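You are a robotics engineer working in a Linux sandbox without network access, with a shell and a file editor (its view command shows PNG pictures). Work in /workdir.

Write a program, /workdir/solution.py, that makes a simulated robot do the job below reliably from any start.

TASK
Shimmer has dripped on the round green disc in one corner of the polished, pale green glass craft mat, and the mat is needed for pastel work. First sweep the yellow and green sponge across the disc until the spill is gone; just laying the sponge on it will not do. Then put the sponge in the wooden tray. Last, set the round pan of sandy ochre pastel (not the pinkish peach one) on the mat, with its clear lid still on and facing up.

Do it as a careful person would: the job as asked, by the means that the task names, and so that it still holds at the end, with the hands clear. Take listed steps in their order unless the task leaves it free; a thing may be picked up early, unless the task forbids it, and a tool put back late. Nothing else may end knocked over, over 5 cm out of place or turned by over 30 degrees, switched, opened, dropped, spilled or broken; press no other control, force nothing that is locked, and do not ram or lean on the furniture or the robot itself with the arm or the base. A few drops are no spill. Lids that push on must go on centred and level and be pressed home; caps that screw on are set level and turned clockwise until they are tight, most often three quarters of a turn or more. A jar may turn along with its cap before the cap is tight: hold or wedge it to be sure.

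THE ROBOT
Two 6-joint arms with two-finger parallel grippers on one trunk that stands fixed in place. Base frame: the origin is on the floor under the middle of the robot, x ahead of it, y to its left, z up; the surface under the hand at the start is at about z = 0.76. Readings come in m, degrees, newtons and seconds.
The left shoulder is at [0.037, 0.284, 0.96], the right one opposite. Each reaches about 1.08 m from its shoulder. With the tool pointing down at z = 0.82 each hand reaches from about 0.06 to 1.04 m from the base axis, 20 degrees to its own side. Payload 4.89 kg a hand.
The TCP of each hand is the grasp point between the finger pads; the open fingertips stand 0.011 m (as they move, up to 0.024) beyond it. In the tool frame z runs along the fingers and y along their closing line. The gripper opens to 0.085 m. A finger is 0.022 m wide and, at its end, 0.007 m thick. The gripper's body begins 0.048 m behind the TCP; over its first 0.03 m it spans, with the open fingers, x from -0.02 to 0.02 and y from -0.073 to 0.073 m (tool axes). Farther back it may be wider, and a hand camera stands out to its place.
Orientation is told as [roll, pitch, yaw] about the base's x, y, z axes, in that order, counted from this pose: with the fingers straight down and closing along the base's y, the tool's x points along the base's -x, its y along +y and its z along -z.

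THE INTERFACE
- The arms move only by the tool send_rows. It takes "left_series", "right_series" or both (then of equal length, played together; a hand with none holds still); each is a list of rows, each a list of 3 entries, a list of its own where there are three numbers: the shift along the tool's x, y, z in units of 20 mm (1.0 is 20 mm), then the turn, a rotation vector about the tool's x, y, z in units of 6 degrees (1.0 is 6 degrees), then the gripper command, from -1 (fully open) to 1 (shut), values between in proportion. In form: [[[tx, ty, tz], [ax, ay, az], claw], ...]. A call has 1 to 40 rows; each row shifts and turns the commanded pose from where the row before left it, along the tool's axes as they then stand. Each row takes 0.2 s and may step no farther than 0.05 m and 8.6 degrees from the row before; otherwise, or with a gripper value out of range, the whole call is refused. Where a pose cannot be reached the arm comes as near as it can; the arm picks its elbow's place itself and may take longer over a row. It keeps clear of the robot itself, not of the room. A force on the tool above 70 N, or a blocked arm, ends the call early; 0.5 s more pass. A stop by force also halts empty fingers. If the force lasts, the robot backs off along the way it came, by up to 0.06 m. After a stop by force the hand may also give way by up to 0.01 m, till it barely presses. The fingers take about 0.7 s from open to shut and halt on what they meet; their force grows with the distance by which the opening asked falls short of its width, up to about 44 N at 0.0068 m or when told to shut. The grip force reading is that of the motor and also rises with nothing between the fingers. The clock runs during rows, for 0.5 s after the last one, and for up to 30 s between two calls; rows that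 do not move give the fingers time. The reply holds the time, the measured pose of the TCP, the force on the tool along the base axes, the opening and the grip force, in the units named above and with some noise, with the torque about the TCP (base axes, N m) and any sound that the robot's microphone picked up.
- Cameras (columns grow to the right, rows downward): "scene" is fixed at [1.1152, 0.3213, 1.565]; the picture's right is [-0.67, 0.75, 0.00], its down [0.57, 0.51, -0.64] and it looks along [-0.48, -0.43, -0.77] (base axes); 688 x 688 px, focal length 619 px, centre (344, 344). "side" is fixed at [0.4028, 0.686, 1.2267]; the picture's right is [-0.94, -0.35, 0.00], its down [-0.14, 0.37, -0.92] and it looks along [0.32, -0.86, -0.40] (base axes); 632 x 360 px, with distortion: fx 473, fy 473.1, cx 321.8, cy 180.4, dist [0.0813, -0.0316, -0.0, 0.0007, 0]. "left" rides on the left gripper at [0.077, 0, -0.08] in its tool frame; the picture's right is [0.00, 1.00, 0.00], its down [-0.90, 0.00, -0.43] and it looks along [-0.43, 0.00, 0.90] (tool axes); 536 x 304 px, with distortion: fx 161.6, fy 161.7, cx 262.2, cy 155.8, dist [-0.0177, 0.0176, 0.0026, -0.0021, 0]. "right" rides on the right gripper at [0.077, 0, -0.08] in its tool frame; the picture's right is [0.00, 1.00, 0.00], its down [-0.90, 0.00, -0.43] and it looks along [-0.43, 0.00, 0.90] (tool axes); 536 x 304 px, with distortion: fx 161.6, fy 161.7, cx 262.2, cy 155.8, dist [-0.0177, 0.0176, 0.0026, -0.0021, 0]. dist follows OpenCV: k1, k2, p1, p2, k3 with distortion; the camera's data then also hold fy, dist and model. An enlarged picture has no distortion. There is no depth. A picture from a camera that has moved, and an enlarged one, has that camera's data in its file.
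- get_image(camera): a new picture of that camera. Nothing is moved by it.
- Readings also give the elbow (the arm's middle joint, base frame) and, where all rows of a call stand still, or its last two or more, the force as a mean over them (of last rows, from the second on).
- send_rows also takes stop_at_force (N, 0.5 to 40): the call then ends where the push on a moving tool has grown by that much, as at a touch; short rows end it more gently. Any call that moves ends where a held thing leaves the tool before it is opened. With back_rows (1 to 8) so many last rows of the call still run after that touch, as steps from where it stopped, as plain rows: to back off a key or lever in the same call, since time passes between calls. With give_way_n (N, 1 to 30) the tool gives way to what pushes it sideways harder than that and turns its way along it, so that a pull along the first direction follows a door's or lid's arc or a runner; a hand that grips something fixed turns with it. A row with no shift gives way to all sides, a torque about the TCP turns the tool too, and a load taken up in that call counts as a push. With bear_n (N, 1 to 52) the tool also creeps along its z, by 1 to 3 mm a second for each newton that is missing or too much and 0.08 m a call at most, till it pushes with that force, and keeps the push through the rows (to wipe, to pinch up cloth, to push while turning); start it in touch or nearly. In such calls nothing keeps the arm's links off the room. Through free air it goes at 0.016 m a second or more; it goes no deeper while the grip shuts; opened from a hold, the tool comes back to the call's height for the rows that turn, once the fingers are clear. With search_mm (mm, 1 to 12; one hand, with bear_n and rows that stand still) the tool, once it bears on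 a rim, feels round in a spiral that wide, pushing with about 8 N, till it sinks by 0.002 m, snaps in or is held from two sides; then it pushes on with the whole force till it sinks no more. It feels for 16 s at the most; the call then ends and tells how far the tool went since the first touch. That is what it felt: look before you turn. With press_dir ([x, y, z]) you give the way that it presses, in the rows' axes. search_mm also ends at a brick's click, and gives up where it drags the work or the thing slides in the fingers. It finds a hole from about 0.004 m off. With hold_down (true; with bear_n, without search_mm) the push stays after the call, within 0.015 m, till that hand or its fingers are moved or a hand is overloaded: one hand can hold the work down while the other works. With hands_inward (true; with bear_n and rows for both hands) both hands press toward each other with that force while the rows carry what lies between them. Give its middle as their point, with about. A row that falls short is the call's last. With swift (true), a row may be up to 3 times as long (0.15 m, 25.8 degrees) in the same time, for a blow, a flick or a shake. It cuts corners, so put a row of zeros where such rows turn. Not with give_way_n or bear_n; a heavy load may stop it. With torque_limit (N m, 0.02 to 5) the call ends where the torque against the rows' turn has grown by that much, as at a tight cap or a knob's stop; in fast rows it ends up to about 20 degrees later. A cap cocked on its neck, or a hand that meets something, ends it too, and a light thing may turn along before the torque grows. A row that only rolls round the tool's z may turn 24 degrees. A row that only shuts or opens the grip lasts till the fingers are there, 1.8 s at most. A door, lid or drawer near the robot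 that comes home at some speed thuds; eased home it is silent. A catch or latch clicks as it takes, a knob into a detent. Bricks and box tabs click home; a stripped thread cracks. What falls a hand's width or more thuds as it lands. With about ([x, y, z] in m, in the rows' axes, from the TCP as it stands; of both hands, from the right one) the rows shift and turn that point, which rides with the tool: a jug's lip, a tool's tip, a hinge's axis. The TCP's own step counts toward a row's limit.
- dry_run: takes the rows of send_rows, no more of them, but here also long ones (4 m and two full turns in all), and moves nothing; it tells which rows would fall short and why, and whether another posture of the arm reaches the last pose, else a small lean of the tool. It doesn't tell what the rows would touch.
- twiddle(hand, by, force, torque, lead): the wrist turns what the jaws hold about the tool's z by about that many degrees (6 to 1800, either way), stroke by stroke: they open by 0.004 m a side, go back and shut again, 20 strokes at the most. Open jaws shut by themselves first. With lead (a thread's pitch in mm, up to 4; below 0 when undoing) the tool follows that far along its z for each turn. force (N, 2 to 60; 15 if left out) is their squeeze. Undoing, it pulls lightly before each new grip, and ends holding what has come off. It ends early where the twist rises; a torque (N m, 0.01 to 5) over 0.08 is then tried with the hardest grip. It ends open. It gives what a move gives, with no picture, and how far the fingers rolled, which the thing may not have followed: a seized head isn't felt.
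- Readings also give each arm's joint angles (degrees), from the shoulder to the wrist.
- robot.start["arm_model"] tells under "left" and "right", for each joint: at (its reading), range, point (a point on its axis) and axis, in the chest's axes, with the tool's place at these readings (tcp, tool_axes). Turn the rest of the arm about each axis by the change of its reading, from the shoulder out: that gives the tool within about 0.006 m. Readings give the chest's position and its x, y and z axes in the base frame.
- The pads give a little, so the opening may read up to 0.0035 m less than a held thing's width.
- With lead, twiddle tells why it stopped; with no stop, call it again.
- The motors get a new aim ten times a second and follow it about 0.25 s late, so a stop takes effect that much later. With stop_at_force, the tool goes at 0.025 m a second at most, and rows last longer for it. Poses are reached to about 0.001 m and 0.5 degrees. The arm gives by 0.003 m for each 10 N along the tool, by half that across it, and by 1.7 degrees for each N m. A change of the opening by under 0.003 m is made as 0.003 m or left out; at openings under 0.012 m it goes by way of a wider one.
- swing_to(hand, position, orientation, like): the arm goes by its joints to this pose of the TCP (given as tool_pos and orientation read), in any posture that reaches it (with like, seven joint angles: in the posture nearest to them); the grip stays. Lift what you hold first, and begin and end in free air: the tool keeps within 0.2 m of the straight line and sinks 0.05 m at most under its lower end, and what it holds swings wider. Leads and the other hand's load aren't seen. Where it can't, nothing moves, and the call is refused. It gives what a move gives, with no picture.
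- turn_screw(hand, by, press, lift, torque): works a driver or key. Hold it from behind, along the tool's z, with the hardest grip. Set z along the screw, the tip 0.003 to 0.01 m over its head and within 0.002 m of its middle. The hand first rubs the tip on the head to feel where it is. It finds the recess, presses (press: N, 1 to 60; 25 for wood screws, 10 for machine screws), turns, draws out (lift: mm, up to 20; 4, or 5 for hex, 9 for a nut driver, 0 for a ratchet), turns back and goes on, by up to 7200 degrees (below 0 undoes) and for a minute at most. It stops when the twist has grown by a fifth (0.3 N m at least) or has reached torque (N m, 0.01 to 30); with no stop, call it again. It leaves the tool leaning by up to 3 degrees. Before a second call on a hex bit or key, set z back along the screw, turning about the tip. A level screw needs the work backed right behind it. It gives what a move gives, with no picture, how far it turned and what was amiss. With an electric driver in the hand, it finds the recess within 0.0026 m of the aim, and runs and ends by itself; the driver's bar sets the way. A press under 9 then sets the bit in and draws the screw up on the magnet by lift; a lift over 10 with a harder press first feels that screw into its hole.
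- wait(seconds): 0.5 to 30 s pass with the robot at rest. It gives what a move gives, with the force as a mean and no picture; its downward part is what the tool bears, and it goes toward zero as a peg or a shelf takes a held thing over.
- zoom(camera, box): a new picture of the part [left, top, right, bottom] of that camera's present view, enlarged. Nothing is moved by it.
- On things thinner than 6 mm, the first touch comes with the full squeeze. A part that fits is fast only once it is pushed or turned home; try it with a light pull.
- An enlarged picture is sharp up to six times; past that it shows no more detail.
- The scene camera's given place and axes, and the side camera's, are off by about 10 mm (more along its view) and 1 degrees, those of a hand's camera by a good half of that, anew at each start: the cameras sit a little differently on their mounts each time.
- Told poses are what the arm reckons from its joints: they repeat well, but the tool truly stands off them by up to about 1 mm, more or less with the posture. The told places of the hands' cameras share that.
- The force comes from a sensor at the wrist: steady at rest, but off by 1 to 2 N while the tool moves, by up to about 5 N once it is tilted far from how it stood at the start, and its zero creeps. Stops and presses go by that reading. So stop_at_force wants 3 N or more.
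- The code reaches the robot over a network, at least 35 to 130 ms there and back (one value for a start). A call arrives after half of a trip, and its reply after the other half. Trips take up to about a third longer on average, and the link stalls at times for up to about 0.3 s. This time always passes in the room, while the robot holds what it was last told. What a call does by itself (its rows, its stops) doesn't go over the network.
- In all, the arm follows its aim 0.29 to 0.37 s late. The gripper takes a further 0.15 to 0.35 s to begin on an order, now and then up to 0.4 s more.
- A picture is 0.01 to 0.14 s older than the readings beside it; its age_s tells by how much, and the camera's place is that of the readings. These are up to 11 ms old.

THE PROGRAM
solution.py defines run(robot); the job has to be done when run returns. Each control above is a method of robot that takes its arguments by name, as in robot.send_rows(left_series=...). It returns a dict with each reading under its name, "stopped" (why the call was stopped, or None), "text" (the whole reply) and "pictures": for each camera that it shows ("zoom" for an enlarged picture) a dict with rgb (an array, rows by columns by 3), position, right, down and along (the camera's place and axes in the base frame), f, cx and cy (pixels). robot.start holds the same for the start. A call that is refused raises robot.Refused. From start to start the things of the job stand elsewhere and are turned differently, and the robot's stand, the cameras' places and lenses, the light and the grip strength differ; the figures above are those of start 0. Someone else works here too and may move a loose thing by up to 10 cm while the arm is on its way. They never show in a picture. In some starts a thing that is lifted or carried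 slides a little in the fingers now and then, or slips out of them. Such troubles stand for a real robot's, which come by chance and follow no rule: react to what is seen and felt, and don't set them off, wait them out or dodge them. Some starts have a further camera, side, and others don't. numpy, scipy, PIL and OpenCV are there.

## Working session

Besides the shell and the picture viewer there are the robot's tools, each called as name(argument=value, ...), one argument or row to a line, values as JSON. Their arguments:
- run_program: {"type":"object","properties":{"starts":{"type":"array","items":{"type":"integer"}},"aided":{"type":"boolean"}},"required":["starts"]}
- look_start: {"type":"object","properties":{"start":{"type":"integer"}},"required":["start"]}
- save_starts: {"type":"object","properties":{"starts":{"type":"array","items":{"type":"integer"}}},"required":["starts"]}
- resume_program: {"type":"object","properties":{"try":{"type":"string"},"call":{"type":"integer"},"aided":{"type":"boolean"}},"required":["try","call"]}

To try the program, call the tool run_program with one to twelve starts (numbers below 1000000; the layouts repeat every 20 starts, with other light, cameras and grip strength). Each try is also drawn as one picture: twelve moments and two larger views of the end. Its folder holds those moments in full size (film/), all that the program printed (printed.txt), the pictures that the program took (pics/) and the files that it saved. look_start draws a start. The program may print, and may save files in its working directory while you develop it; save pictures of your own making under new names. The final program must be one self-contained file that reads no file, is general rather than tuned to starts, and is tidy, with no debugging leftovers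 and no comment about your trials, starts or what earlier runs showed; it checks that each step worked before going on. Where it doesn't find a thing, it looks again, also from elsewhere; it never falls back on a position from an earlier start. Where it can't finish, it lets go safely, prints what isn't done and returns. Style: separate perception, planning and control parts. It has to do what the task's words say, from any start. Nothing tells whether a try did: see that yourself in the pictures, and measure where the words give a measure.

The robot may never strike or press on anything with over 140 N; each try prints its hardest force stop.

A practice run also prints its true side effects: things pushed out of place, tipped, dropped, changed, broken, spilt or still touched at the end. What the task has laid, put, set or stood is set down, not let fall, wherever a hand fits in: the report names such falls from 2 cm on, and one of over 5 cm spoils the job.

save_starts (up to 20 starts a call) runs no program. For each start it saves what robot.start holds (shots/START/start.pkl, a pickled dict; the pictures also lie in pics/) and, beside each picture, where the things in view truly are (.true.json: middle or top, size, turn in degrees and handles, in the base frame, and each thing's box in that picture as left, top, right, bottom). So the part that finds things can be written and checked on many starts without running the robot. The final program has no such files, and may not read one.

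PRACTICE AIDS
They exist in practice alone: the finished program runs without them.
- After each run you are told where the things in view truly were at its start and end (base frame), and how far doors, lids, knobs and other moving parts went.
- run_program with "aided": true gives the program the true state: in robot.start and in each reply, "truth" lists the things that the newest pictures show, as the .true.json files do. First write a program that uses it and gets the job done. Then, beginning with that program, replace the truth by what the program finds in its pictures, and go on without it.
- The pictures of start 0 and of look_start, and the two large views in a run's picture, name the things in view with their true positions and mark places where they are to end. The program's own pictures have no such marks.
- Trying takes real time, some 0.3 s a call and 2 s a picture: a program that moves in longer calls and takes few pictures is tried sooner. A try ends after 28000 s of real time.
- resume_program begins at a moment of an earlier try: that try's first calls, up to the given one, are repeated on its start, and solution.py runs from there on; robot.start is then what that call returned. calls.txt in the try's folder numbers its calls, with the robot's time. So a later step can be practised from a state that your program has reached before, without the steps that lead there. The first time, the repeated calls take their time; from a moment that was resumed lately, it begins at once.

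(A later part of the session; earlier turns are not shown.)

```bash
cd /workdir && ls && wc -l src/*.py solution.py
```

```text
__pycache__
build.sh
col.py
collect.py
dev.py
ed.py
exp1.py
exp2.py
inj.sh
lv.py
mont.py
mont2.py
pics
runs
shots
solution.py
spill.pkl
src
start0
summ.py
t10.py
t2.py
t3.py
t4.py
t5.py
t6.py
t7.py
t8.py
t9.py
tile.py
tp.py
v
   102 src/a_head.py
   437 src/b_perception.py
   138 src/c_planning.py
   124 src/d_control.py
   369 src/e_job.py
    36 src/z_dev.py
    48 src/z_inj.py
  1170 solution.py
  2424 total
```

```bash
cd /workdir && cat src/a_head.py src/b_perception.py
```

```text
"""Wipe the shimmer off the mat's green disc, put the sponge in the wooden
tray and set the ochre pastel pan on the mat.

Parts: measures and geometry, perception, planning, control, the job.
Lengths are in metres, angles in degrees, places in the robot's base frame.
"""
from copy import copy
from dataclasses import dataclass

import cv2
import numpy as np
from scipy import ndimage
from scipy.optimize import least_squares, minimize
from scipy.spatial.transform import Rotation

# =============================================================================
# Measures and geometry
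# =============================================================================

TABLE_Z = 0.76
MAT_SIDE, MAT_THICKNESS = 0.356, 0.005
MAT_Z = TABLE_Z + MAT_THICKNESS
DISC_RADIUS = 0.025
SPONGE_LENGTH, SPONGE_WIDTH, SPONGE_HEIGHT = 0.090, 0.060, 0.032
SCOURER_THICKNESS = 0.007
TRAY_LENGTH, TRAY_WIDTH, TRAY_HEIGHT = 0.190, 0.150, 0.022
TRAY_WALL, TRAY_FLOOR = 0.007, 0.005
PAN_RADIUS, PAN_HEIGHT = 0.031, 0.017
PASTEL_RADIUS, PASTEL_HEIGHT = 0.027, 0.011

FULL_OPENING = 0.085
TOOL_DOWN = np.diag([-1.0, 1.0, -1.0])


def heading(yaw):
    """The level unit vector at this yaw."""
    return np.array([np.cos(np.radians(yaw)), np.sin(np.radians(yaw))])


def bearing(vector):
    return float(np.degrees(np.arctan2(vector[1], vector[0])))


def wrap(angle, period=180.0, near=0.0):
    """The angle nearest to `near` that equals this one up to the period."""
    return near + (angle - near + period / 2) % period - period / 2


def plane_turn(yaw):
    c, s = heading(yaw)
    return np.array([[c, -s], [s, c]])


def at_height(xy, z):
    xy = np.asarray(xy, float)[..., :2]
    return np.concatenate([xy, np.full(xy.shape[:-1] + (1,), z)], axis=-1)


def distance(a, b):
    return float(np.linalg.norm(np.asarray(a)[:2] - np.asarray(b)[:2]))


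def fingers_down(yaw):
    """Tool axes with the fingers straight down, closing across the yaw's direction."""
    return Rotation.from_euler("z", yaw, degrees=True).as_matrix() @ TOOL_DOWN


def fingertip_reach(opening):
    """How far the fingertips stand beyond the TCP at this opening."""
    return 0.024 - 0.013 * (opening / FULL_OPENING) ** 2


def rounded_box(length, width, radius):
    """The outline of a box with round corners, about its middle."""
    arcs = []
    for k, (sx, sy) in enumerate([(1, 1), (-1, 1), (-1, -1), (1, -1)]):
        middle = [sx * (length / 2 - radius), sy * (width / 2 - radius)]
        arcs.append(middle + radius * heading(90.0 * k + np.linspace(0, 90, 7)).T)
    return np.vstack(arcs)


def circle(radius):
    return radius * heading(np.arange(0, 360, 10.0)).T


@dataclass
class Place:
    """Where a thing lies: its middle, the yaw of its long side, its foot and top."""
    xy: np.ndarray
    yaw: float = 0.0
    foot: float = TABLE_Z
    top: float = TABLE_Z

    def to_own(self, xy):
        return (np.asarray(xy)[..., :2] - self.xy) @ plane_turn(self.yaw)

    def to_base(self, own):
        return np.asarray(own) @ plane_turn(self.yaw).T + self.xy

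    def margin(self, xy, length, width):
        """How far points lie inside a box of this size round the middle."""
        return np.min([length / 2, width / 2] - np.abs(self.to_own(xy)), axis=-1)


# =============================================================================
# Perception
# =============================================================================
# Pictures are redrawn as seen from straight above. Colours are judged by the
# log ratios red/green and blue/green, which hardly depend on brightness, and
# things are found by fitting their known outlines to the colour evidence.

TABLE_TINT = np.array([-0.19, -0.10])
WORK_AREA = (np.array([0.66, 0.0]), np.array([0.48, 0.68]))


class View:
    """A picture with its camera, and the hand that carries the camera, if any."""

    def __init__(self, picture, hand=None, cast=(0.0, 0.0)):
        self.rgb = np.asarray(picture["rgb"], np.float32)
        self.position = np.array(picture["position"], float)
        self.axes = np.array([picture[k] for k in ("right", "down", "along")], float)
        self.focal = np.array([picture["f"], picture.get("fy", picture["f"])], float)
        self.centre = np.array([picture["cx"], picture["cy"]], float)
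        self.distortion = picture.get("dist")
        self.hand = hand
        self.cast = np.array(cast, float)

    def remounted(self, mount):
        """This view with the camera shifted and turned (radians) along its own axes."""
        view = copy(self)
        view.position = self.position + mount[:3] @ self.axes
        view.axes = Rotation.from_rotvec(mount[3:]).as_matrix().T @ self.axes
        return view

    def look_up(self, points, blur):
        """The colours at points, and which of the points are in sight."""
        pixels = self.project(points).astype(np.float32)
        height, width = self.rgb.shape[:2]
        inside = np.all((pixels >= 0) & (pixels <= [width - 1, height - 1]), axis=-1)
        rgb = cv2.remap(cv2.GaussianBlur(self.rgb, (0, 0), blur), pixels, None,
                        cv2.INTER_LINEAR, borderMode=cv2.BORDER_REPLICATE)
        return rgb + 1.0, inside & ~self.hidden(points)

    def project(self, points):
        """Pixels of points; those behind the camera fall outside the picture."""
        local = (np.asarray(points) - self.position) @ self.axes.T
        depth = np.maximum(local[..., 2], 1e-4)
        x, y = np.clip(local[..., 0] / depth, -4, 4), np.clip(local[..., 1] / depth, -4, 4)
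        if self.distortion is not None:
            k1, k2, p1, p2, k3 = self.distortion
            r2 = x * x + y * y
            edge = np.sum(((self.centre + 10) / self.focal) ** 2)
            bounded = np.minimum(r2, 1.1 * edge)
            gain = 1 + bounded * (k1 + bounded * (k2 + bounded * k3))
            x, y = (x * gain + 2 * p1 * x * y + p2 * (r2 + 2 * x * x),
                    y * gain + 2 * p2 * x * y + p1 * (r2 + 2 * y * y))
        pixels = np.stack([x, y], axis=-1) * self.focal + self.centre - 0.5
        return np.where(local[..., 2:] > 1e-3, pixels, -1e3)

    def cast_onto(self, points, z):
        """Where the lines of sight through points meet the height z."""
        rays = np.asarray(points) - self.position
        return self.position[:2] + rays[..., :2] * (z - self.position[2]) / rays[..., 2:]

    def hidden(self, points):
        """Which points lie behind the camera's own gripper or its load."""
        if self.hand is None:
            return np.zeros(points.shape[:-1], bool)
        origin = (self.position - self.hand.position) @ self.hand.axes
        rays = (points - self.position) @ self.hand.axes
        hidden = np.zeros(points.shape[:-1], bool)
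        inner, tip = self.hand.opening / 2, fingertip_reach(self.hand.opening) + 0.007
        for x in (0.016, 0.0, -0.016):
            part = (x - origin[0]) / np.minimum(rays[..., 0], -1e-6)
            y = np.abs(origin[1] + part * rays[..., 1])
            z = origin[2] + part * rays[..., 2]
            finger = (z < tip) & (y > inner - 0.008) & (y < inner + 0.018 + 0.6 * (tip - z))
            hidden |= (part < 1) & (finger | ((z < -0.025) & (y < 0.095)))
        if self.hand.load is not None:
            length, width, depth = self.hand.load
            for z in (0.0, depth):
                part = (z - origin[2]) / np.maximum(rays[..., 2], 1e-6)
                xy = np.abs(origin[:2] + part[..., None] * rays[..., :2])
                hidden |= (xy[..., 0] < length / 2 + 0.008) & (xy[..., 1] < width / 2 + 0.008)
        return hidden


class TopView:
    """A part of a view redrawn on a level plane; rows run along x, columns along y."""

    def __init__(self, view, middle, half, z, cell, blur=0.8):
        self.view, self.z, self.cell = view, z, cell
        count = np.ceil(np.broadcast_to(half, 2) / cell).astype(int)
        self.origin = np.asarray(middle)[:2] - count * cell
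        self.xy = self.origin + cell * np.moveaxis(np.indices(2 * count + 1), 0, -1)
        rgb, self.seen = view.look_up(at_height(self.xy, z), blur)
        self.light = rgb[..., 1]
        self.red = np.log(rgb[..., 0] / self.light) - view.cast[0]
        self.blue = np.log(rgb[..., 2] / self.light) - view.cast[1]
        self.glare = rgb.min(axis=-1) > 232

    def index(self, xy):
        return (np.asarray(xy) - self.origin) / self.cell

    def sample(self, image, xy):
        where = np.moveaxis(self.index(xy), -1, 0)
        return ndimage.map_coordinates(image.astype(float), where, order=1, mode="nearest")

    def mask(self, outline):
        return polygon_mask(self.index(outline), self.seen.shape)

    def radius_from(self, xy):
        return np.linalg.norm(self.xy - xy, axis=-1)

    def median(self, image, where, default):
        where = where & self.seen
        return float(np.median(image[where])) if where.sum() > 30 else default


def polygon_mask(corners, shape):
    mask = np.zeros(shape, np.uint8)
    cv2.fillPoly(mask, [np.round(corners[:, ::-1] * 16).astype(np.int32)], 1, shift=4)
    return mask > 0


def above(value, limit, softness):
    """Soft evidence from -1 to 1 that a value exceeds a limit."""
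    return np.clip((value - limit) / softness, -1.0, 1.0)


def all_of(*evidence):
    return np.minimum.reduce(evidence)


def table_cells(top):
    return top.seen & (top.red < -0.09) & (top.red > -0.36) & (top.light > 22) & (top.light < 95)


def colour_cast(view):
    """A camera's colour cast, told from the dark green table top."""
    top = TopView(view, *WORK_AREA, TABLE_Z, 0.008, blur=1.5)
    table = table_cells(top)
    tint = [top.median(top.red, table, TABLE_TINT[0]), top.median(top.blue, table, TABLE_TINT[1])]
    return np.clip(view.cast + tint - TABLE_TINT, -0.1, 0.1)


def convex_hull(points):
    return points[cv2.convexHull(points.astype(np.float32), returnPoints=False)[:, 0]]


def table_rim(view, known_rim=()):
    """The outline of the table top as far as seen; it tells wood on it from the wooden floor."""
    top = TopView(view, *WORK_AREA, TABLE_Z, 0.004)
    greenish = top.seen & (ndimage.gaussian_filter(top.red, 1.0) < -0.06) & (top.light > 24)
    labels, _ = ndimage.label(ndimage.binary_opening(greenish, iterations=2))
    areas = np.bincount(labels.ravel())
    areas[0] = 0
    points = np.vstack([top.xy[(areas > 0.05 * areas.max())[labels]], *known_rim])
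    return convex_hull(points) if len(points) else top.xy[0, :3]


def scourer_evidence(top):
    return all_of(above(-top.red, 0.36, 0.12), above(-top.blue, 0.25, 0.10),
                  above(top.light, 16, 6))


def wood_evidence(top):
    return all_of(above(top.red, 0.01, 0.07), above(-top.blue, 0.13, 0.07),
                  above(top.light, 24, 8))


def pastel_evidence(top):
    table = top.median(top.light, table_cells(top), 48.0)
    return all_of(above(top.red, 0.02, 0.05), above(-top.blue, 0.13, 0.05),
                  above(top.blue, -0.37, 0.05), above(top.light, 1.5 * table, 0.35 * table))


def mat_evidence(top):
    table = top.median(top.light, table_cells(top), 55.0)
    return all_of(above(top.light, min(2.0 * table, 115.0), 20), above(-top.red, 0.0, 0.04),
                  above(-top.blue, 0.005, 0.03))


@dataclass
class Fit:
    """A fitted outline; the shares tell how much of it is seen and how well it agrees."""
    place: Place
    seen: float
    filled: float
    overflow: float

    def holds(self, seen, filled=0.8, overflow=0.3):
        return self.seen >= seen and self.filled >= filled and self.overflow <= overflow


class OutlineFitter:
    """Fits an upright prism's silhouette to colour evidence in a top view."""

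    def __init__(self, top, evidence, outline, foot, height, known=True):
        self.top, self.outline, self.heights = top, outline, (foot, foot + height)
        self.known = top.seen & known
        self.evidence = np.where(self.known, evidence, 0.0).astype(np.float32)
        self.running_sum = np.cumsum(self.evidence, axis=0, dtype=float) - self.evidence / 2
        self.rim = max(0.006, 2.5 * top.cell)

    def silhouette(self, place, grow=0.0):
        half = np.abs(self.outline).max(axis=0)
        corners = place.to_base(self.outline * (1 + grow / half))
        return convex_hull(np.vstack([self.top.view.cast_onto(at_height(corners, z), self.top.z)
                                      for z in self.heights]))

    def total(self, polygon):
        """The evidence summed over a polygon, as an integral round its edge."""
        sides = np.roll(polygon, -1, axis=0) - polygon
        points = polygon + np.linspace(0.01, 0.99, 50)[:, None, None] * sides
        values = self.top.sample(self.running_sum, points).mean(axis=0)
        return float(values @ sides[:, 1]) / self.top.cell

    def guesses(self, yaws, count):
        """The best matches of the outline, slid and turned over the whole top view."""
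        reach = int((np.linalg.norm(self.outline, axis=1).max() + self.rim) / self.top.cell) + 2
        scores = []
        for yaw in yaws:
            corners = self.outline @ plane_turn(yaw).T / self.top.cell + reach
            inner = polygon_mask(corners, (2 * reach + 1,) * 2)
            outer = ndimage.distance_transform_edt(~inner) <= self.rim / self.top.cell
            kernel = 2 * inner.astype(np.float32) - outer
            scores.append(cv2.filter2D(self.evidence, -1, kernel, borderType=cv2.BORDER_CONSTANT))
        best, turn = np.max(scores, axis=0), np.argmax(scores, axis=0)
        inside = ndimage.uniform_filter(np.maximum(self.evidence, 0), reach)
        best[inside < 0.1] = 0
        for _ in range(count):
            cell = np.unravel_index(np.argmax(best), best.shape)
            if best[cell] <= 0:
                return
            yield Place(self.top.xy[cell], yaws[turn[cell]])
            best[self.top.radius_from(self.top.xy[cell]) < reach * self.top.cell] = 0

    def refine(self, guess):
        def place_at(v):
            return Place(guess.xy + v[:2] * self.top.cell, guess.yaw + v[2], *self.heights)

        def cost(v):
            place = place_at(v)
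            return (0.5 * self.total(self.silhouette(place, self.rim))
                    - 1.5 * self.total(self.silhouette(place)) + 0.02 * v @ v)

        simplex = np.vstack([np.zeros(3), np.diag([2.0, 2.0, 4.0])])
        options = {"initial_simplex": simplex, "xatol": 0.05, "fatol": 0.5, "maxfev": 250}
        place = place_at(minimize(cost, np.zeros(3), method="Nelder-Mead", options=options).x)
        polygon = self.silhouette(place)
        inner = self.top.mask(polygon) & self.known
        ring = (self.top.mask(self.silhouette(place, 2 * self.rim)) & self.known
                & ~self.top.mask(self.silhouette(place, 0.6 * self.rim)))
        area = cv2.contourArea((polygon / self.top.cell).astype(np.float32))
        agrees = self.evidence > 0
        return Fit(place, inner.sum() / area, (agrees & inner).sum() / max(1, inner.sum()),
                   (agrees & ring).sum() / max(1, ring.sum()))

    def fits(self, yaws=(0.0,), count=1):
        return [self.refine(guess) for guess in self.guesses(yaws, count)]


def search_area(near, reach):
    """The middle and half size of the ground to search, and whether it is all the table."""
    return (*WORK_AREA, True) if near is None else (near, reach, False)


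def find_mat(view):
    top = TopView(view, *WORK_AREA, MAT_Z, 0.004)
    fitter = OutlineFitter(top, mat_evidence(top), rounded_box(MAT_SIDE, MAT_SIDE, 0.008),
                           TABLE_Z, MAT_THICKNESS, known=~top.glare)
    fits = fitter.fits(np.arange(-45, 45, 7.5))
    return fits[0].place if fits and fits[0].holds(0.3, 0.65) else None


def find_tray(view, near=None, known_rim=()):
    middle, half, wide = search_area(near, 0.30)
    top = TopView(view, middle, half, TABLE_Z + TRAY_HEIGHT / 2, 0.004 if wide else 0.003)
    known = (top.mask(table_rim(view, known_rim))
             & ~ndimage.binary_dilation(scourer_evidence(top) > 0))
    fitter = OutlineFitter(top, wood_evidence(top), rounded_box(TRAY_LENGTH, TRAY_WIDTH, 0.008),
                           TABLE_Z, TRAY_HEIGHT, known)
    fits = [fit for fit in fitter.fits(np.arange(-90, 90, 10.0), 2) if fit.holds(0.5)]
    return fits[0].place if fits else None


def find_sponge(view, near=None, foot=TABLE_Z):
    """The sponge lying scourer up, on the ground or, if it looks too large for that, on a rim."""
    middle, half, wide = search_area(near, 0.20)
    outline = rounded_box(SPONGE_LENGTH, SPONGE_WIDTH, 0.008)
    for base in (foot, TABLE_Z + 0.6 * TRAY_HEIGHT, TABLE_Z + TRAY_HEIGHT):
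        z = base + SPONGE_HEIGHT
        top = TopView(view, middle, half, z - SCOURER_THICKNESS / 2, 0.003 if wide else 0.0015)
        fitter = OutlineFitter(top, scourer_evidence(top), outline, z - SCOURER_THICKNESS,
                               SCOURER_THICKNESS)
        for fit in fitter.fits(np.arange(-90, 90, 10.0), 2):
            if fit.holds(0.6, 0.7):
                return Place(fit.place.xy, fit.place.yaw, base, z)
    return None


def find_pans(view, near=None, foot=TABLE_Z):
    """The round pastel pans in view, each with the redness of its pastel."""
    middle, half, wide = search_area(near, 0.22)
    top = TopView(view, middle, half, foot + PASTEL_HEIGHT, 0.002 if wide else 0.0012)
    fitter = OutlineFitter(top, pastel_evidence(top), circle(PASTEL_RADIUS), top.z, 0.0)
    pans = []
    for fit in fitter.fits(count=6):
        is_new = all(distance(fit.place.xy, pan.xy) > PAN_RADIUS for pan, _ in pans)
        if is_new and fit.holds(0.75, 0.8, 0.3):
            core = top.radius_from(fit.place.xy) < 0.7 * PASTEL_RADIUS
            pans.append((Place(fit.place.xy, 0.0, foot, foot + PAN_HEIGHT),
                         top.median(top.red, core, 1.0)))
    return pans


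def find_disc(view, near, reach):
    """The middle of the green disc, found by its rim, which the spill leaves free."""
    top = TopView(view, near, reach + 2 * DISC_RADIUS, MAT_Z, 0.0006, blur=0.6)
    green = np.where(top.seen, np.clip(top.blue - top.red, -0.1, 0.6), 0.0)
    size = int(1.4 * DISC_RADIUS / top.cell)
    radius = top.cell * np.hypot(*(np.indices((2 * size + 1,) * 2) - size))
    rim = np.abs(radius - DISC_RADIUS + 0.0012) < 0.0012
    outside = np.abs(radius - DISC_RADIUS - 0.003) < 0.0018
    kernel = rim / rim.sum() - outside / outside.sum()
    score = cv2.filter2D(green.astype(np.float32), -1, kernel.astype(np.float32))
    score[top.radius_from(near) > reach] = 0
    cell = np.unravel_index(np.argmax(score), score.shape)
    middle = top.xy[cell]
    rays = heading(np.arange(0, 360, 10.0)).T
    steps = (top.sample(green, middle + rays * (DISC_RADIUS - 0.0012))
             - top.sample(green, middle + rays * (DISC_RADIUS + 0.003)))
    if np.mean(steps > 0.04) < 0.75:
        return None
    peak = ndimage.center_of_mass(np.maximum(score - 0.85 * score[cell], 0))
    return top.origin + top.cell * np.array(peak)


def mat_edge_points(view, mat):
    """Points on the mat's four edges as this view shows them, and the side of each."""
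    offsets = np.arange(-0.02, 0.02, 0.0004)
    stations = np.linspace(-0.45, 0.45, 30) * MAT_SIDE
    points, sides = [], []
    for side in range(4):
        own = np.stack(np.meshgrid(MAT_SIDE / 2 + offsets, stations), axis=-1)
        lines = at_height(mat.to_base(own @ plane_turn(90.0 * side).T), MAT_Z)
        colours, seen = view.look_up(lines, 0.6)
        for line, light in zip(lines[seen.all(axis=1)], colours[seen.all(axis=1), :, 1]):
            inner, outer = np.median(light[:20]), np.percentile(light[-45:], 25)
            excess = light - (inner + outer) / 2
            k = int(np.argmax(excess < 0))
            if 1.7 * outer < inner < 232 and k > 10:
                points.append(line[k - 1] + (line[k] - line[k - 1])
                              * excess[k - 1] / (excess[k - 1] - excess[k]))
                sides.append(side)
    return np.reshape(points, (-1, 3)), np.array(sides, int)


def calibrate(views, mat):
    """How a hand camera truly sits on its mount, from several views of the mat's edges."""
    spread = np.array([0.004, 0.004, 0.008, 0.008, 0.008, 0.008, 0.02, 0.02, 2.0, 0.0005])
    state = np.zeros(10)

    def mat_at(v):
        return Place(mat.xy + v[6:8], mat.yaw + v[8], TABLE_Z, MAT_Z)

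    def misfit(v, sightings):
        parts = [v / spread]
        for view, rays, sides in sightings:
            view = view.remounted(v[:6])
            hits = view.cast_onto(view.position + rays @ view.axes, MAT_Z)
            out = np.sum(mat_at(v).to_own(hits) * heading(90.0 * sides).T, axis=1)
            error = (out - MAT_SIDE / 2 - v[9]) / (0.004 * np.linalg.norm(rays, axis=1))
            parts.append(np.sign(error) * np.sqrt(np.log1p(error ** 2)))
        return np.concatenate(parts)

    for _ in range(2):
        sightings = []
        for view in views:
            moved = view.remounted(state[:6])
            points, sides = mat_edge_points(moved, mat_at(state))
            sightings.append((view, (points - moved.position) @ moved.axes.T, sides))
        state = least_squares(misfit, state, x_scale=spread, args=(sightings,)).x
    return state[:6], mat_at(state)


def spill_share(view, disc):
    """The share of the disc that does not show its own green, print and fine lines aside."""
    top = TopView(view, disc, 1.2 * DISC_RADIUS, MAT_Z, 0.0004, blur=0.6)
    radius = top.radius_from(disc)
    green = np.where(top.seen, ndimage.gaussian_filter(top.blue - top.red, 1.0), 0.0)
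    green = np.where(radius < DISC_RADIUS - 0.0005, green, 1.0).astype(np.float32)
    wider_than_print = cv2.getStructuringElement(cv2.MORPH_ELLIPSE, (9, 9))
    face = cv2.morphologyEx(green, cv2.MORPH_CLOSE, wider_than_print)[radius < DISC_RADIUS - 0.002]
    return float(np.mean(face < 0.48 * max(np.median(face), 0.35)))


class FreeGround:
    """How far spots lie from the nearest outline of any thing, or from unseen ground."""

    def __init__(self, view, middle, half, ignore):
        self.top = top = TopView(view, middle, half, MAT_Z, 0.002)
        lit = np.maximum(top.light, 55.0)
        step = np.max([ndimage.gaussian_gradient_magnitude(image, 1.5) / top.cell
                       for image in (np.log(lit), top.blue * top.light / lit)], axis=0)
        busy = ((step > 13) | top.glare | ~top.seen) & ~ignore(top.xy)
        self.clearance = top.cell * ndimage.distance_transform_edt(~ndimage.binary_fill_holes(busy))

    def at(self, xy):
        return self.top.sample(self.clearance, xy)


class Eyes:
    """Takes the pictures and keeps what is learnt about each camera."""

    def __init__(self, robot):
        self.robot = robot
        self.latest = dict(robot.start["pictures"])
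        self.casts = {name: colour_cast(View(picture)) for name, picture in self.latest.items()}
        self.mounts = {name: np.zeros(6) for name in self.latest}
        self.fixed = [name for name in ("scene", "side") if name in self.latest]

    def view(self, name, picture, hand):
        return View(picture, hand, self.casts[name]).remounted(self.mounts[name])

    def look(self, name, hand=None):
        self.latest[name] = self.robot.get_image(camera=name)["pictures"][name]
        return self.view(name, self.latest[name], hand)

    def enlarge(self, name, hand, point, times):
        """An enlarged picture round a point; the camera must have looked from here just now."""
        wide = self.view(name, self.latest[name], hand)
        size = np.array(wide.rgb.shape[1::-1], float)
        half = size / (2 * times)
        middle = np.clip(wide.project(np.asarray(point)), half, size - half)
        box = [int(round(value)) for value in (*(middle - half), *(middle + half))]
        return self.view(name, self.robot.zoom(camera=name, box=box)["pictures"]["zoom"], hand)
```

```bash
cd /workdir && cat src/c_planning.py src/d_control.py
```

```text
# =============================================================================
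# Planning
# =============================================================================

CAMERA_OFFSET = 0.077
YAW_LIMIT = 110.0
STROKE, SIDE_STEP = 0.07, 0.012
OCHRE_REDNESS, PEACH_REDNESS = 0.085, 0.205


@dataclass
class Pose:
    """A tool pose: fingers down at a yaw, their tips leaning forward by `lean`."""
    position: np.ndarray
    yaw: float = 0.0
    lean: float = 0.0

    @property
    def axes(self):
        turn = Rotation.from_euler("yz", [-self.lean, self.yaw], degrees=True)
        return turn.as_matrix() @ TOOL_DOWN

    def at(self, z):
        return Pose(at_height(self.position, z), self.yaw, self.lean)

    def toward(self, other, part):
        return Pose(self.position + part * (other.position - self.position),
                    self.yaw + part * (other.yaw - self.yaw),
                    self.lean + part * (other.lean - self.lean))


def pose_over(xy, z, yaw=0.0, ahead=0.0, aside=0.0):
    """The tool above a spot, shifted ahead and to the left as its yaw points."""
    return Pose(at_height(np.asarray(xy)[:2] + plane_turn(yaw) @ [ahead, aside], z), yaw)


def nearest_yaw(yaw, present):
    """Of the two tool yaws along a line, the one nearest the present that the wrist allows."""
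    nearest = wrap(yaw, 180.0, present)
    return nearest if abs(nearest) <= YAW_LIMIT else wrap(yaw)


def mat_corners(mat, inset):
    signs = np.array([(1, 1), (-1, 1), (-1, -1), (1, -1)])
    return mat.to_base(signs * (MAT_SIDE / 2 - inset))


def mat_margin(mat, xy):
    return mat.margin(xy, MAT_SIDE, MAT_SIDE)


def calibration_poses(mat, shoulder):
    """Two low poses, turned apart, with the camera over the mat's nearest corner."""
    corner = min(mat_corners(mat, 0.06), key=lambda xy: distance(xy, shoulder))
    return [pose_over(corner, MAT_Z + 0.115, yaw, CAMERA_OFFSET) for yaw in (70.0, -70.0)]


def overview_pose(mat, shoulder):
    """A pose from which the hand's camera takes in the mat and its own side of it."""
    toward = np.sign(shoulder[1] - mat.xy[1])
    return pose_over(mat.xy, MAT_Z + 0.27, ahead=-0.05, aside=0.11 * toward)


def grid_points(length, width, step=0.005):
    along, across = (np.linspace(-d / 2, d / 2, int(d / step) + 1) for d in (length, width))
    return np.stack(np.meshgrid(along, across), axis=-1).reshape(-1, 2)


def plan_sweep(disc, mat, ground):
    """The lane over the disc that keeps the sponge on the mat and off what lies there."""
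    swept = grid_points(SPONGE_LENGTH + STROKE, SPONGE_WIDTH + 2 * SIDE_STEP)

    def merit(lane):
        points = lane.to_base(swept)
        return (min(ground.at(points).min(), 0.015) + 0.5 * min(mat_margin(mat, points).min(), 0)
                - 0.1 * distance(lane.xy, disc))

    return max((Place(disc + shift * heading(yaw), yaw)
                for yaw in mat.yaw + np.arange(0, 360, 15.0) for shift in (0.0, 0.01, 0.02)),
               key=merit)


def sweep_strokes(lane):
    """Two runs of strokes to and fro along the lane, on its middle and a little to each side."""
    ends = np.array([[(1, 0), (-1, 0), (1, 1), (-1, 1)], [(1, -1), (-1, -1), (1, 0), (0, 0)]])
    return lane.to_base(ends * [STROKE / 2, SIDE_STEP])


def pick_ochre(pans):
    """The ochre pan among those seen: the less red of the two, or a clearly sandy one."""
    pans = sorted((pan for pan in pans if abs(pan[1] - OCHRE_REDNESS) < 0.2), key=lambda p: p[1])
    if not pans:
        return None
    redness = pans[0][1]
    outshone = pans[-1][1] - redness > 0.5 * (PEACH_REDNESS - OCHRE_REDNESS)
    return pans[0][0] if outshone or redness < (OCHRE_REDNESS + PEACH_REDNESS) / 2 else None


def plan_pan_yaw(pan, others, ground):
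    """The tool yaw at which both fingers come down on free ground beside the pan."""
    finger = grid_points(0.024, 0.012, 0.004) + [0.0, FULL_OPENING / 2 + 0.004]
    fingers = np.vstack([finger, -finger])

    def merit(yaw):
        points = Place(pan.xy, yaw).to_base(fingers)
        gaps = [np.linalg.norm(points - other.xy, axis=1).min() - PAN_RADIUS for other in others]
        return np.minimum(ground.at(points), 0.006).mean() + min([0.012, *gaps]) - 5e-5 * abs(yaw)

    return float(max(np.arange(-90, 91, 10.0), key=merit))


def pan_grasp(xy, foot, yaw, lean):
    """The pose that holds a pan from its base to its lid, the fingertips just off the ground."""
    tilt = np.radians(lean)
    tips = fingertip_reach(2 * PAN_RADIUS) * np.cos(tilt) + 0.011 * np.sin(tilt)
    pose = pose_over(xy, foot + tips + 0.0025, yaw, ahead=-0.012 * np.tan(tilt))
    return Pose(pose.position, yaw, lean)


def plan_pan_spot(mat, ground, pan):
    """A roomy spot near the mat's middle, on the pan's side; None if there is none."""
    spots = mat.to_base(grid_points(MAT_SIDE, MAT_SIDE))
    room = np.minimum(ground.at(spots), mat_margin(mat, spots) - 0.01)
    merit = (np.minimum(room, 0.06) - 0.06 * np.linalg.norm(spots - mat.xy, axis=1)
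             - 0.02 * np.linalg.norm(spots - pan.xy, axis=1))
    best = int(np.argmax(merit))
    return spots[best] if room[best] > PAN_RADIUS + 0.008 else None


def lie_alike(one, other):
    return distance(one.xy, other.xy) < 0.02 and abs(wrap(one.yaw - other.yaw)) < 10


def sponge_in_tray(sponge, tray):
    corners = sponge.to_base(rounded_box(SPONGE_LENGTH, SPONGE_WIDTH, 0.008))
    return tray.margin(corners, TRAY_LENGTH, TRAY_WIDTH).min() > TRAY_WALL


# =============================================================================
# Control
# =============================================================================

ROW_SHIFT, ROW_TURN, MOST_ROWS = 0.02, 6.0, 40
FREE_STEP, CARRY_STEP, NEAR_STEP, FEEL_STEP = 0.045, 0.03, 0.015, 0.004
TOUCH_FORCE, HOLD_FORCE = 4.0, 1.5


class GiveUp(Exception):
    """The job cannot be taken further."""


@dataclass
class HandState:
    """What perception needs of a hand: its pose, its opening and its load's size."""
    position: np.ndarray
    axes: np.ndarray
    opening: float
    load: tuple


class Arm:
    """One arm, moved by straight lines between poses. The arms share their readings."""

    def __init__(self, robot, side, readings):
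        self.robot, self.side, self.readings = robot, side, readings
        self.asked_opening = FULL_OPENING
        self.load = None
        first_joint = np.array(robot.start["arm_model"][side]["point"][0])
        self.shoulder = (first_joint + robot.start["chest position"])[:2]

    def reading(self, name):
        return self.readings[f"{self.side}_{name}"]

    @property
    def pose(self):
        _, pitch, yaw = self.reading("orientation")
        return Pose(np.array(self.reading("tool_pos"), float), yaw, -pitch)

    @property
    def axes(self):
        turn = Rotation.from_euler("xyz", self.reading("orientation"), degrees=True)
        return turn.as_matrix() @ TOOL_DOWN

    @property
    def hand(self):
        return HandState(self.pose.position, self.axes, self.reading("opening"), self.load)

    def row(self, shift=(0, 0, 0), turn=(0, 0, 0)):
        return [[float(v) / ROW_SHIFT for v in shift], [float(v) / ROW_TURN for v in turn],
                1 - 2 * self.asked_opening / FULL_OPENING]

    def rows(self, poses, step):
        """Rows from the present pose through these, resting for a row at each corner."""
        start, axes, rows = self.pose, self.axes, []
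        for goal in poses:
            turn = np.hypot(goal.yaw - start.yaw, goal.lean - start.lean)
            count = int(max(np.linalg.norm(goal.position - start.position) / step, turn / 7.5)) + 1
            shift = (goal.position - start.position) / count
            rows += [self.row()] if rows else []
            for k in range(1, count + 1):
                aim = start.toward(goal, k / count).axes
                rotation = Rotation.from_matrix(axes.T @ aim).as_rotvec(degrees=True)
                rows.append(self.row(shift @ axes, np.clip(rotation, -8.0, 8.0)))
                axes = aim
            start = goal
        return rows

    def send(self, rows, **options):
        """Plays rows; returns why they were stopped, or None."""
        for first in range(0, len(rows), MOST_ROWS):
            series = {f"{self.side}_series": rows[first:first + MOST_ROWS]}
            reply = self.robot.send_rows(**series, **options)
            self.readings.update(reply)
            if reply["stopped"]:
                return reply["stopped"]
        return None

    def is_at(self, pose, within=0.005):
        return (np.linalg.norm(self.pose.position - pose.position) < within
                and abs(self.pose.yaw - pose.yaw) < 3)

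    def move(self, *poses, step=FREE_STEP):
        """Goes through the poses; tells whether the last was reached without a stop."""
        return not self.send(self.rows(poses, step)) and self.is_at(poses[-1])

    def travel(self, pose, step=FREE_STEP):
        """Goes to a pose, rising first if that lies well above the hand."""
        here = self.pose
        rise = min(pose.position[2], TABLE_Z + 0.11) - here.position[2]
        first = [here.at(here.position[2] + rise)] if rise > 0.01 else []
        return self.move(*first, pose, step=step)

    def rise(self, z, step=NEAR_STEP):
        return self.move(self.pose.at(max(z, self.pose.position[2])), step=step)

    def feel_down(self, pose):
        """Goes slowly to a pose below; tells whether it touched something on the way."""
        return bool(self.send(self.rows([pose], FEEL_STEP), stop_at_force=TOUCH_FORCE))

    def set_opening(self, opening):
        self.asked_opening = opening
        self.send([self.row()] * 2)

    def feels_load(self):
        """Whether something is between the fingers; a slack grip is read a second time."""
        if self.reading("finger_force") < HOLD_FORCE:
            self.readings.update(self.robot.wait(seconds=1.0))
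        return self.reading("finger_force") >= HOLD_FORCE

    def let_go(self):
        """Opens the fingers and lifts them clear; returns the place where they opened."""
        place = Place(self.pose.position[:2], self.pose.yaw)
        self.set_opening(FULL_OPENING)
        self.load = None
        self.rise(TABLE_Z + 0.09)
        return place

    def reaches(self, *poses):
        series = {f"{self.side}_series": self.rows(poses, FREE_STEP)[:MOST_ROWS]}
        return "fall short" not in self.robot.dry_run(**series)["text"]
```

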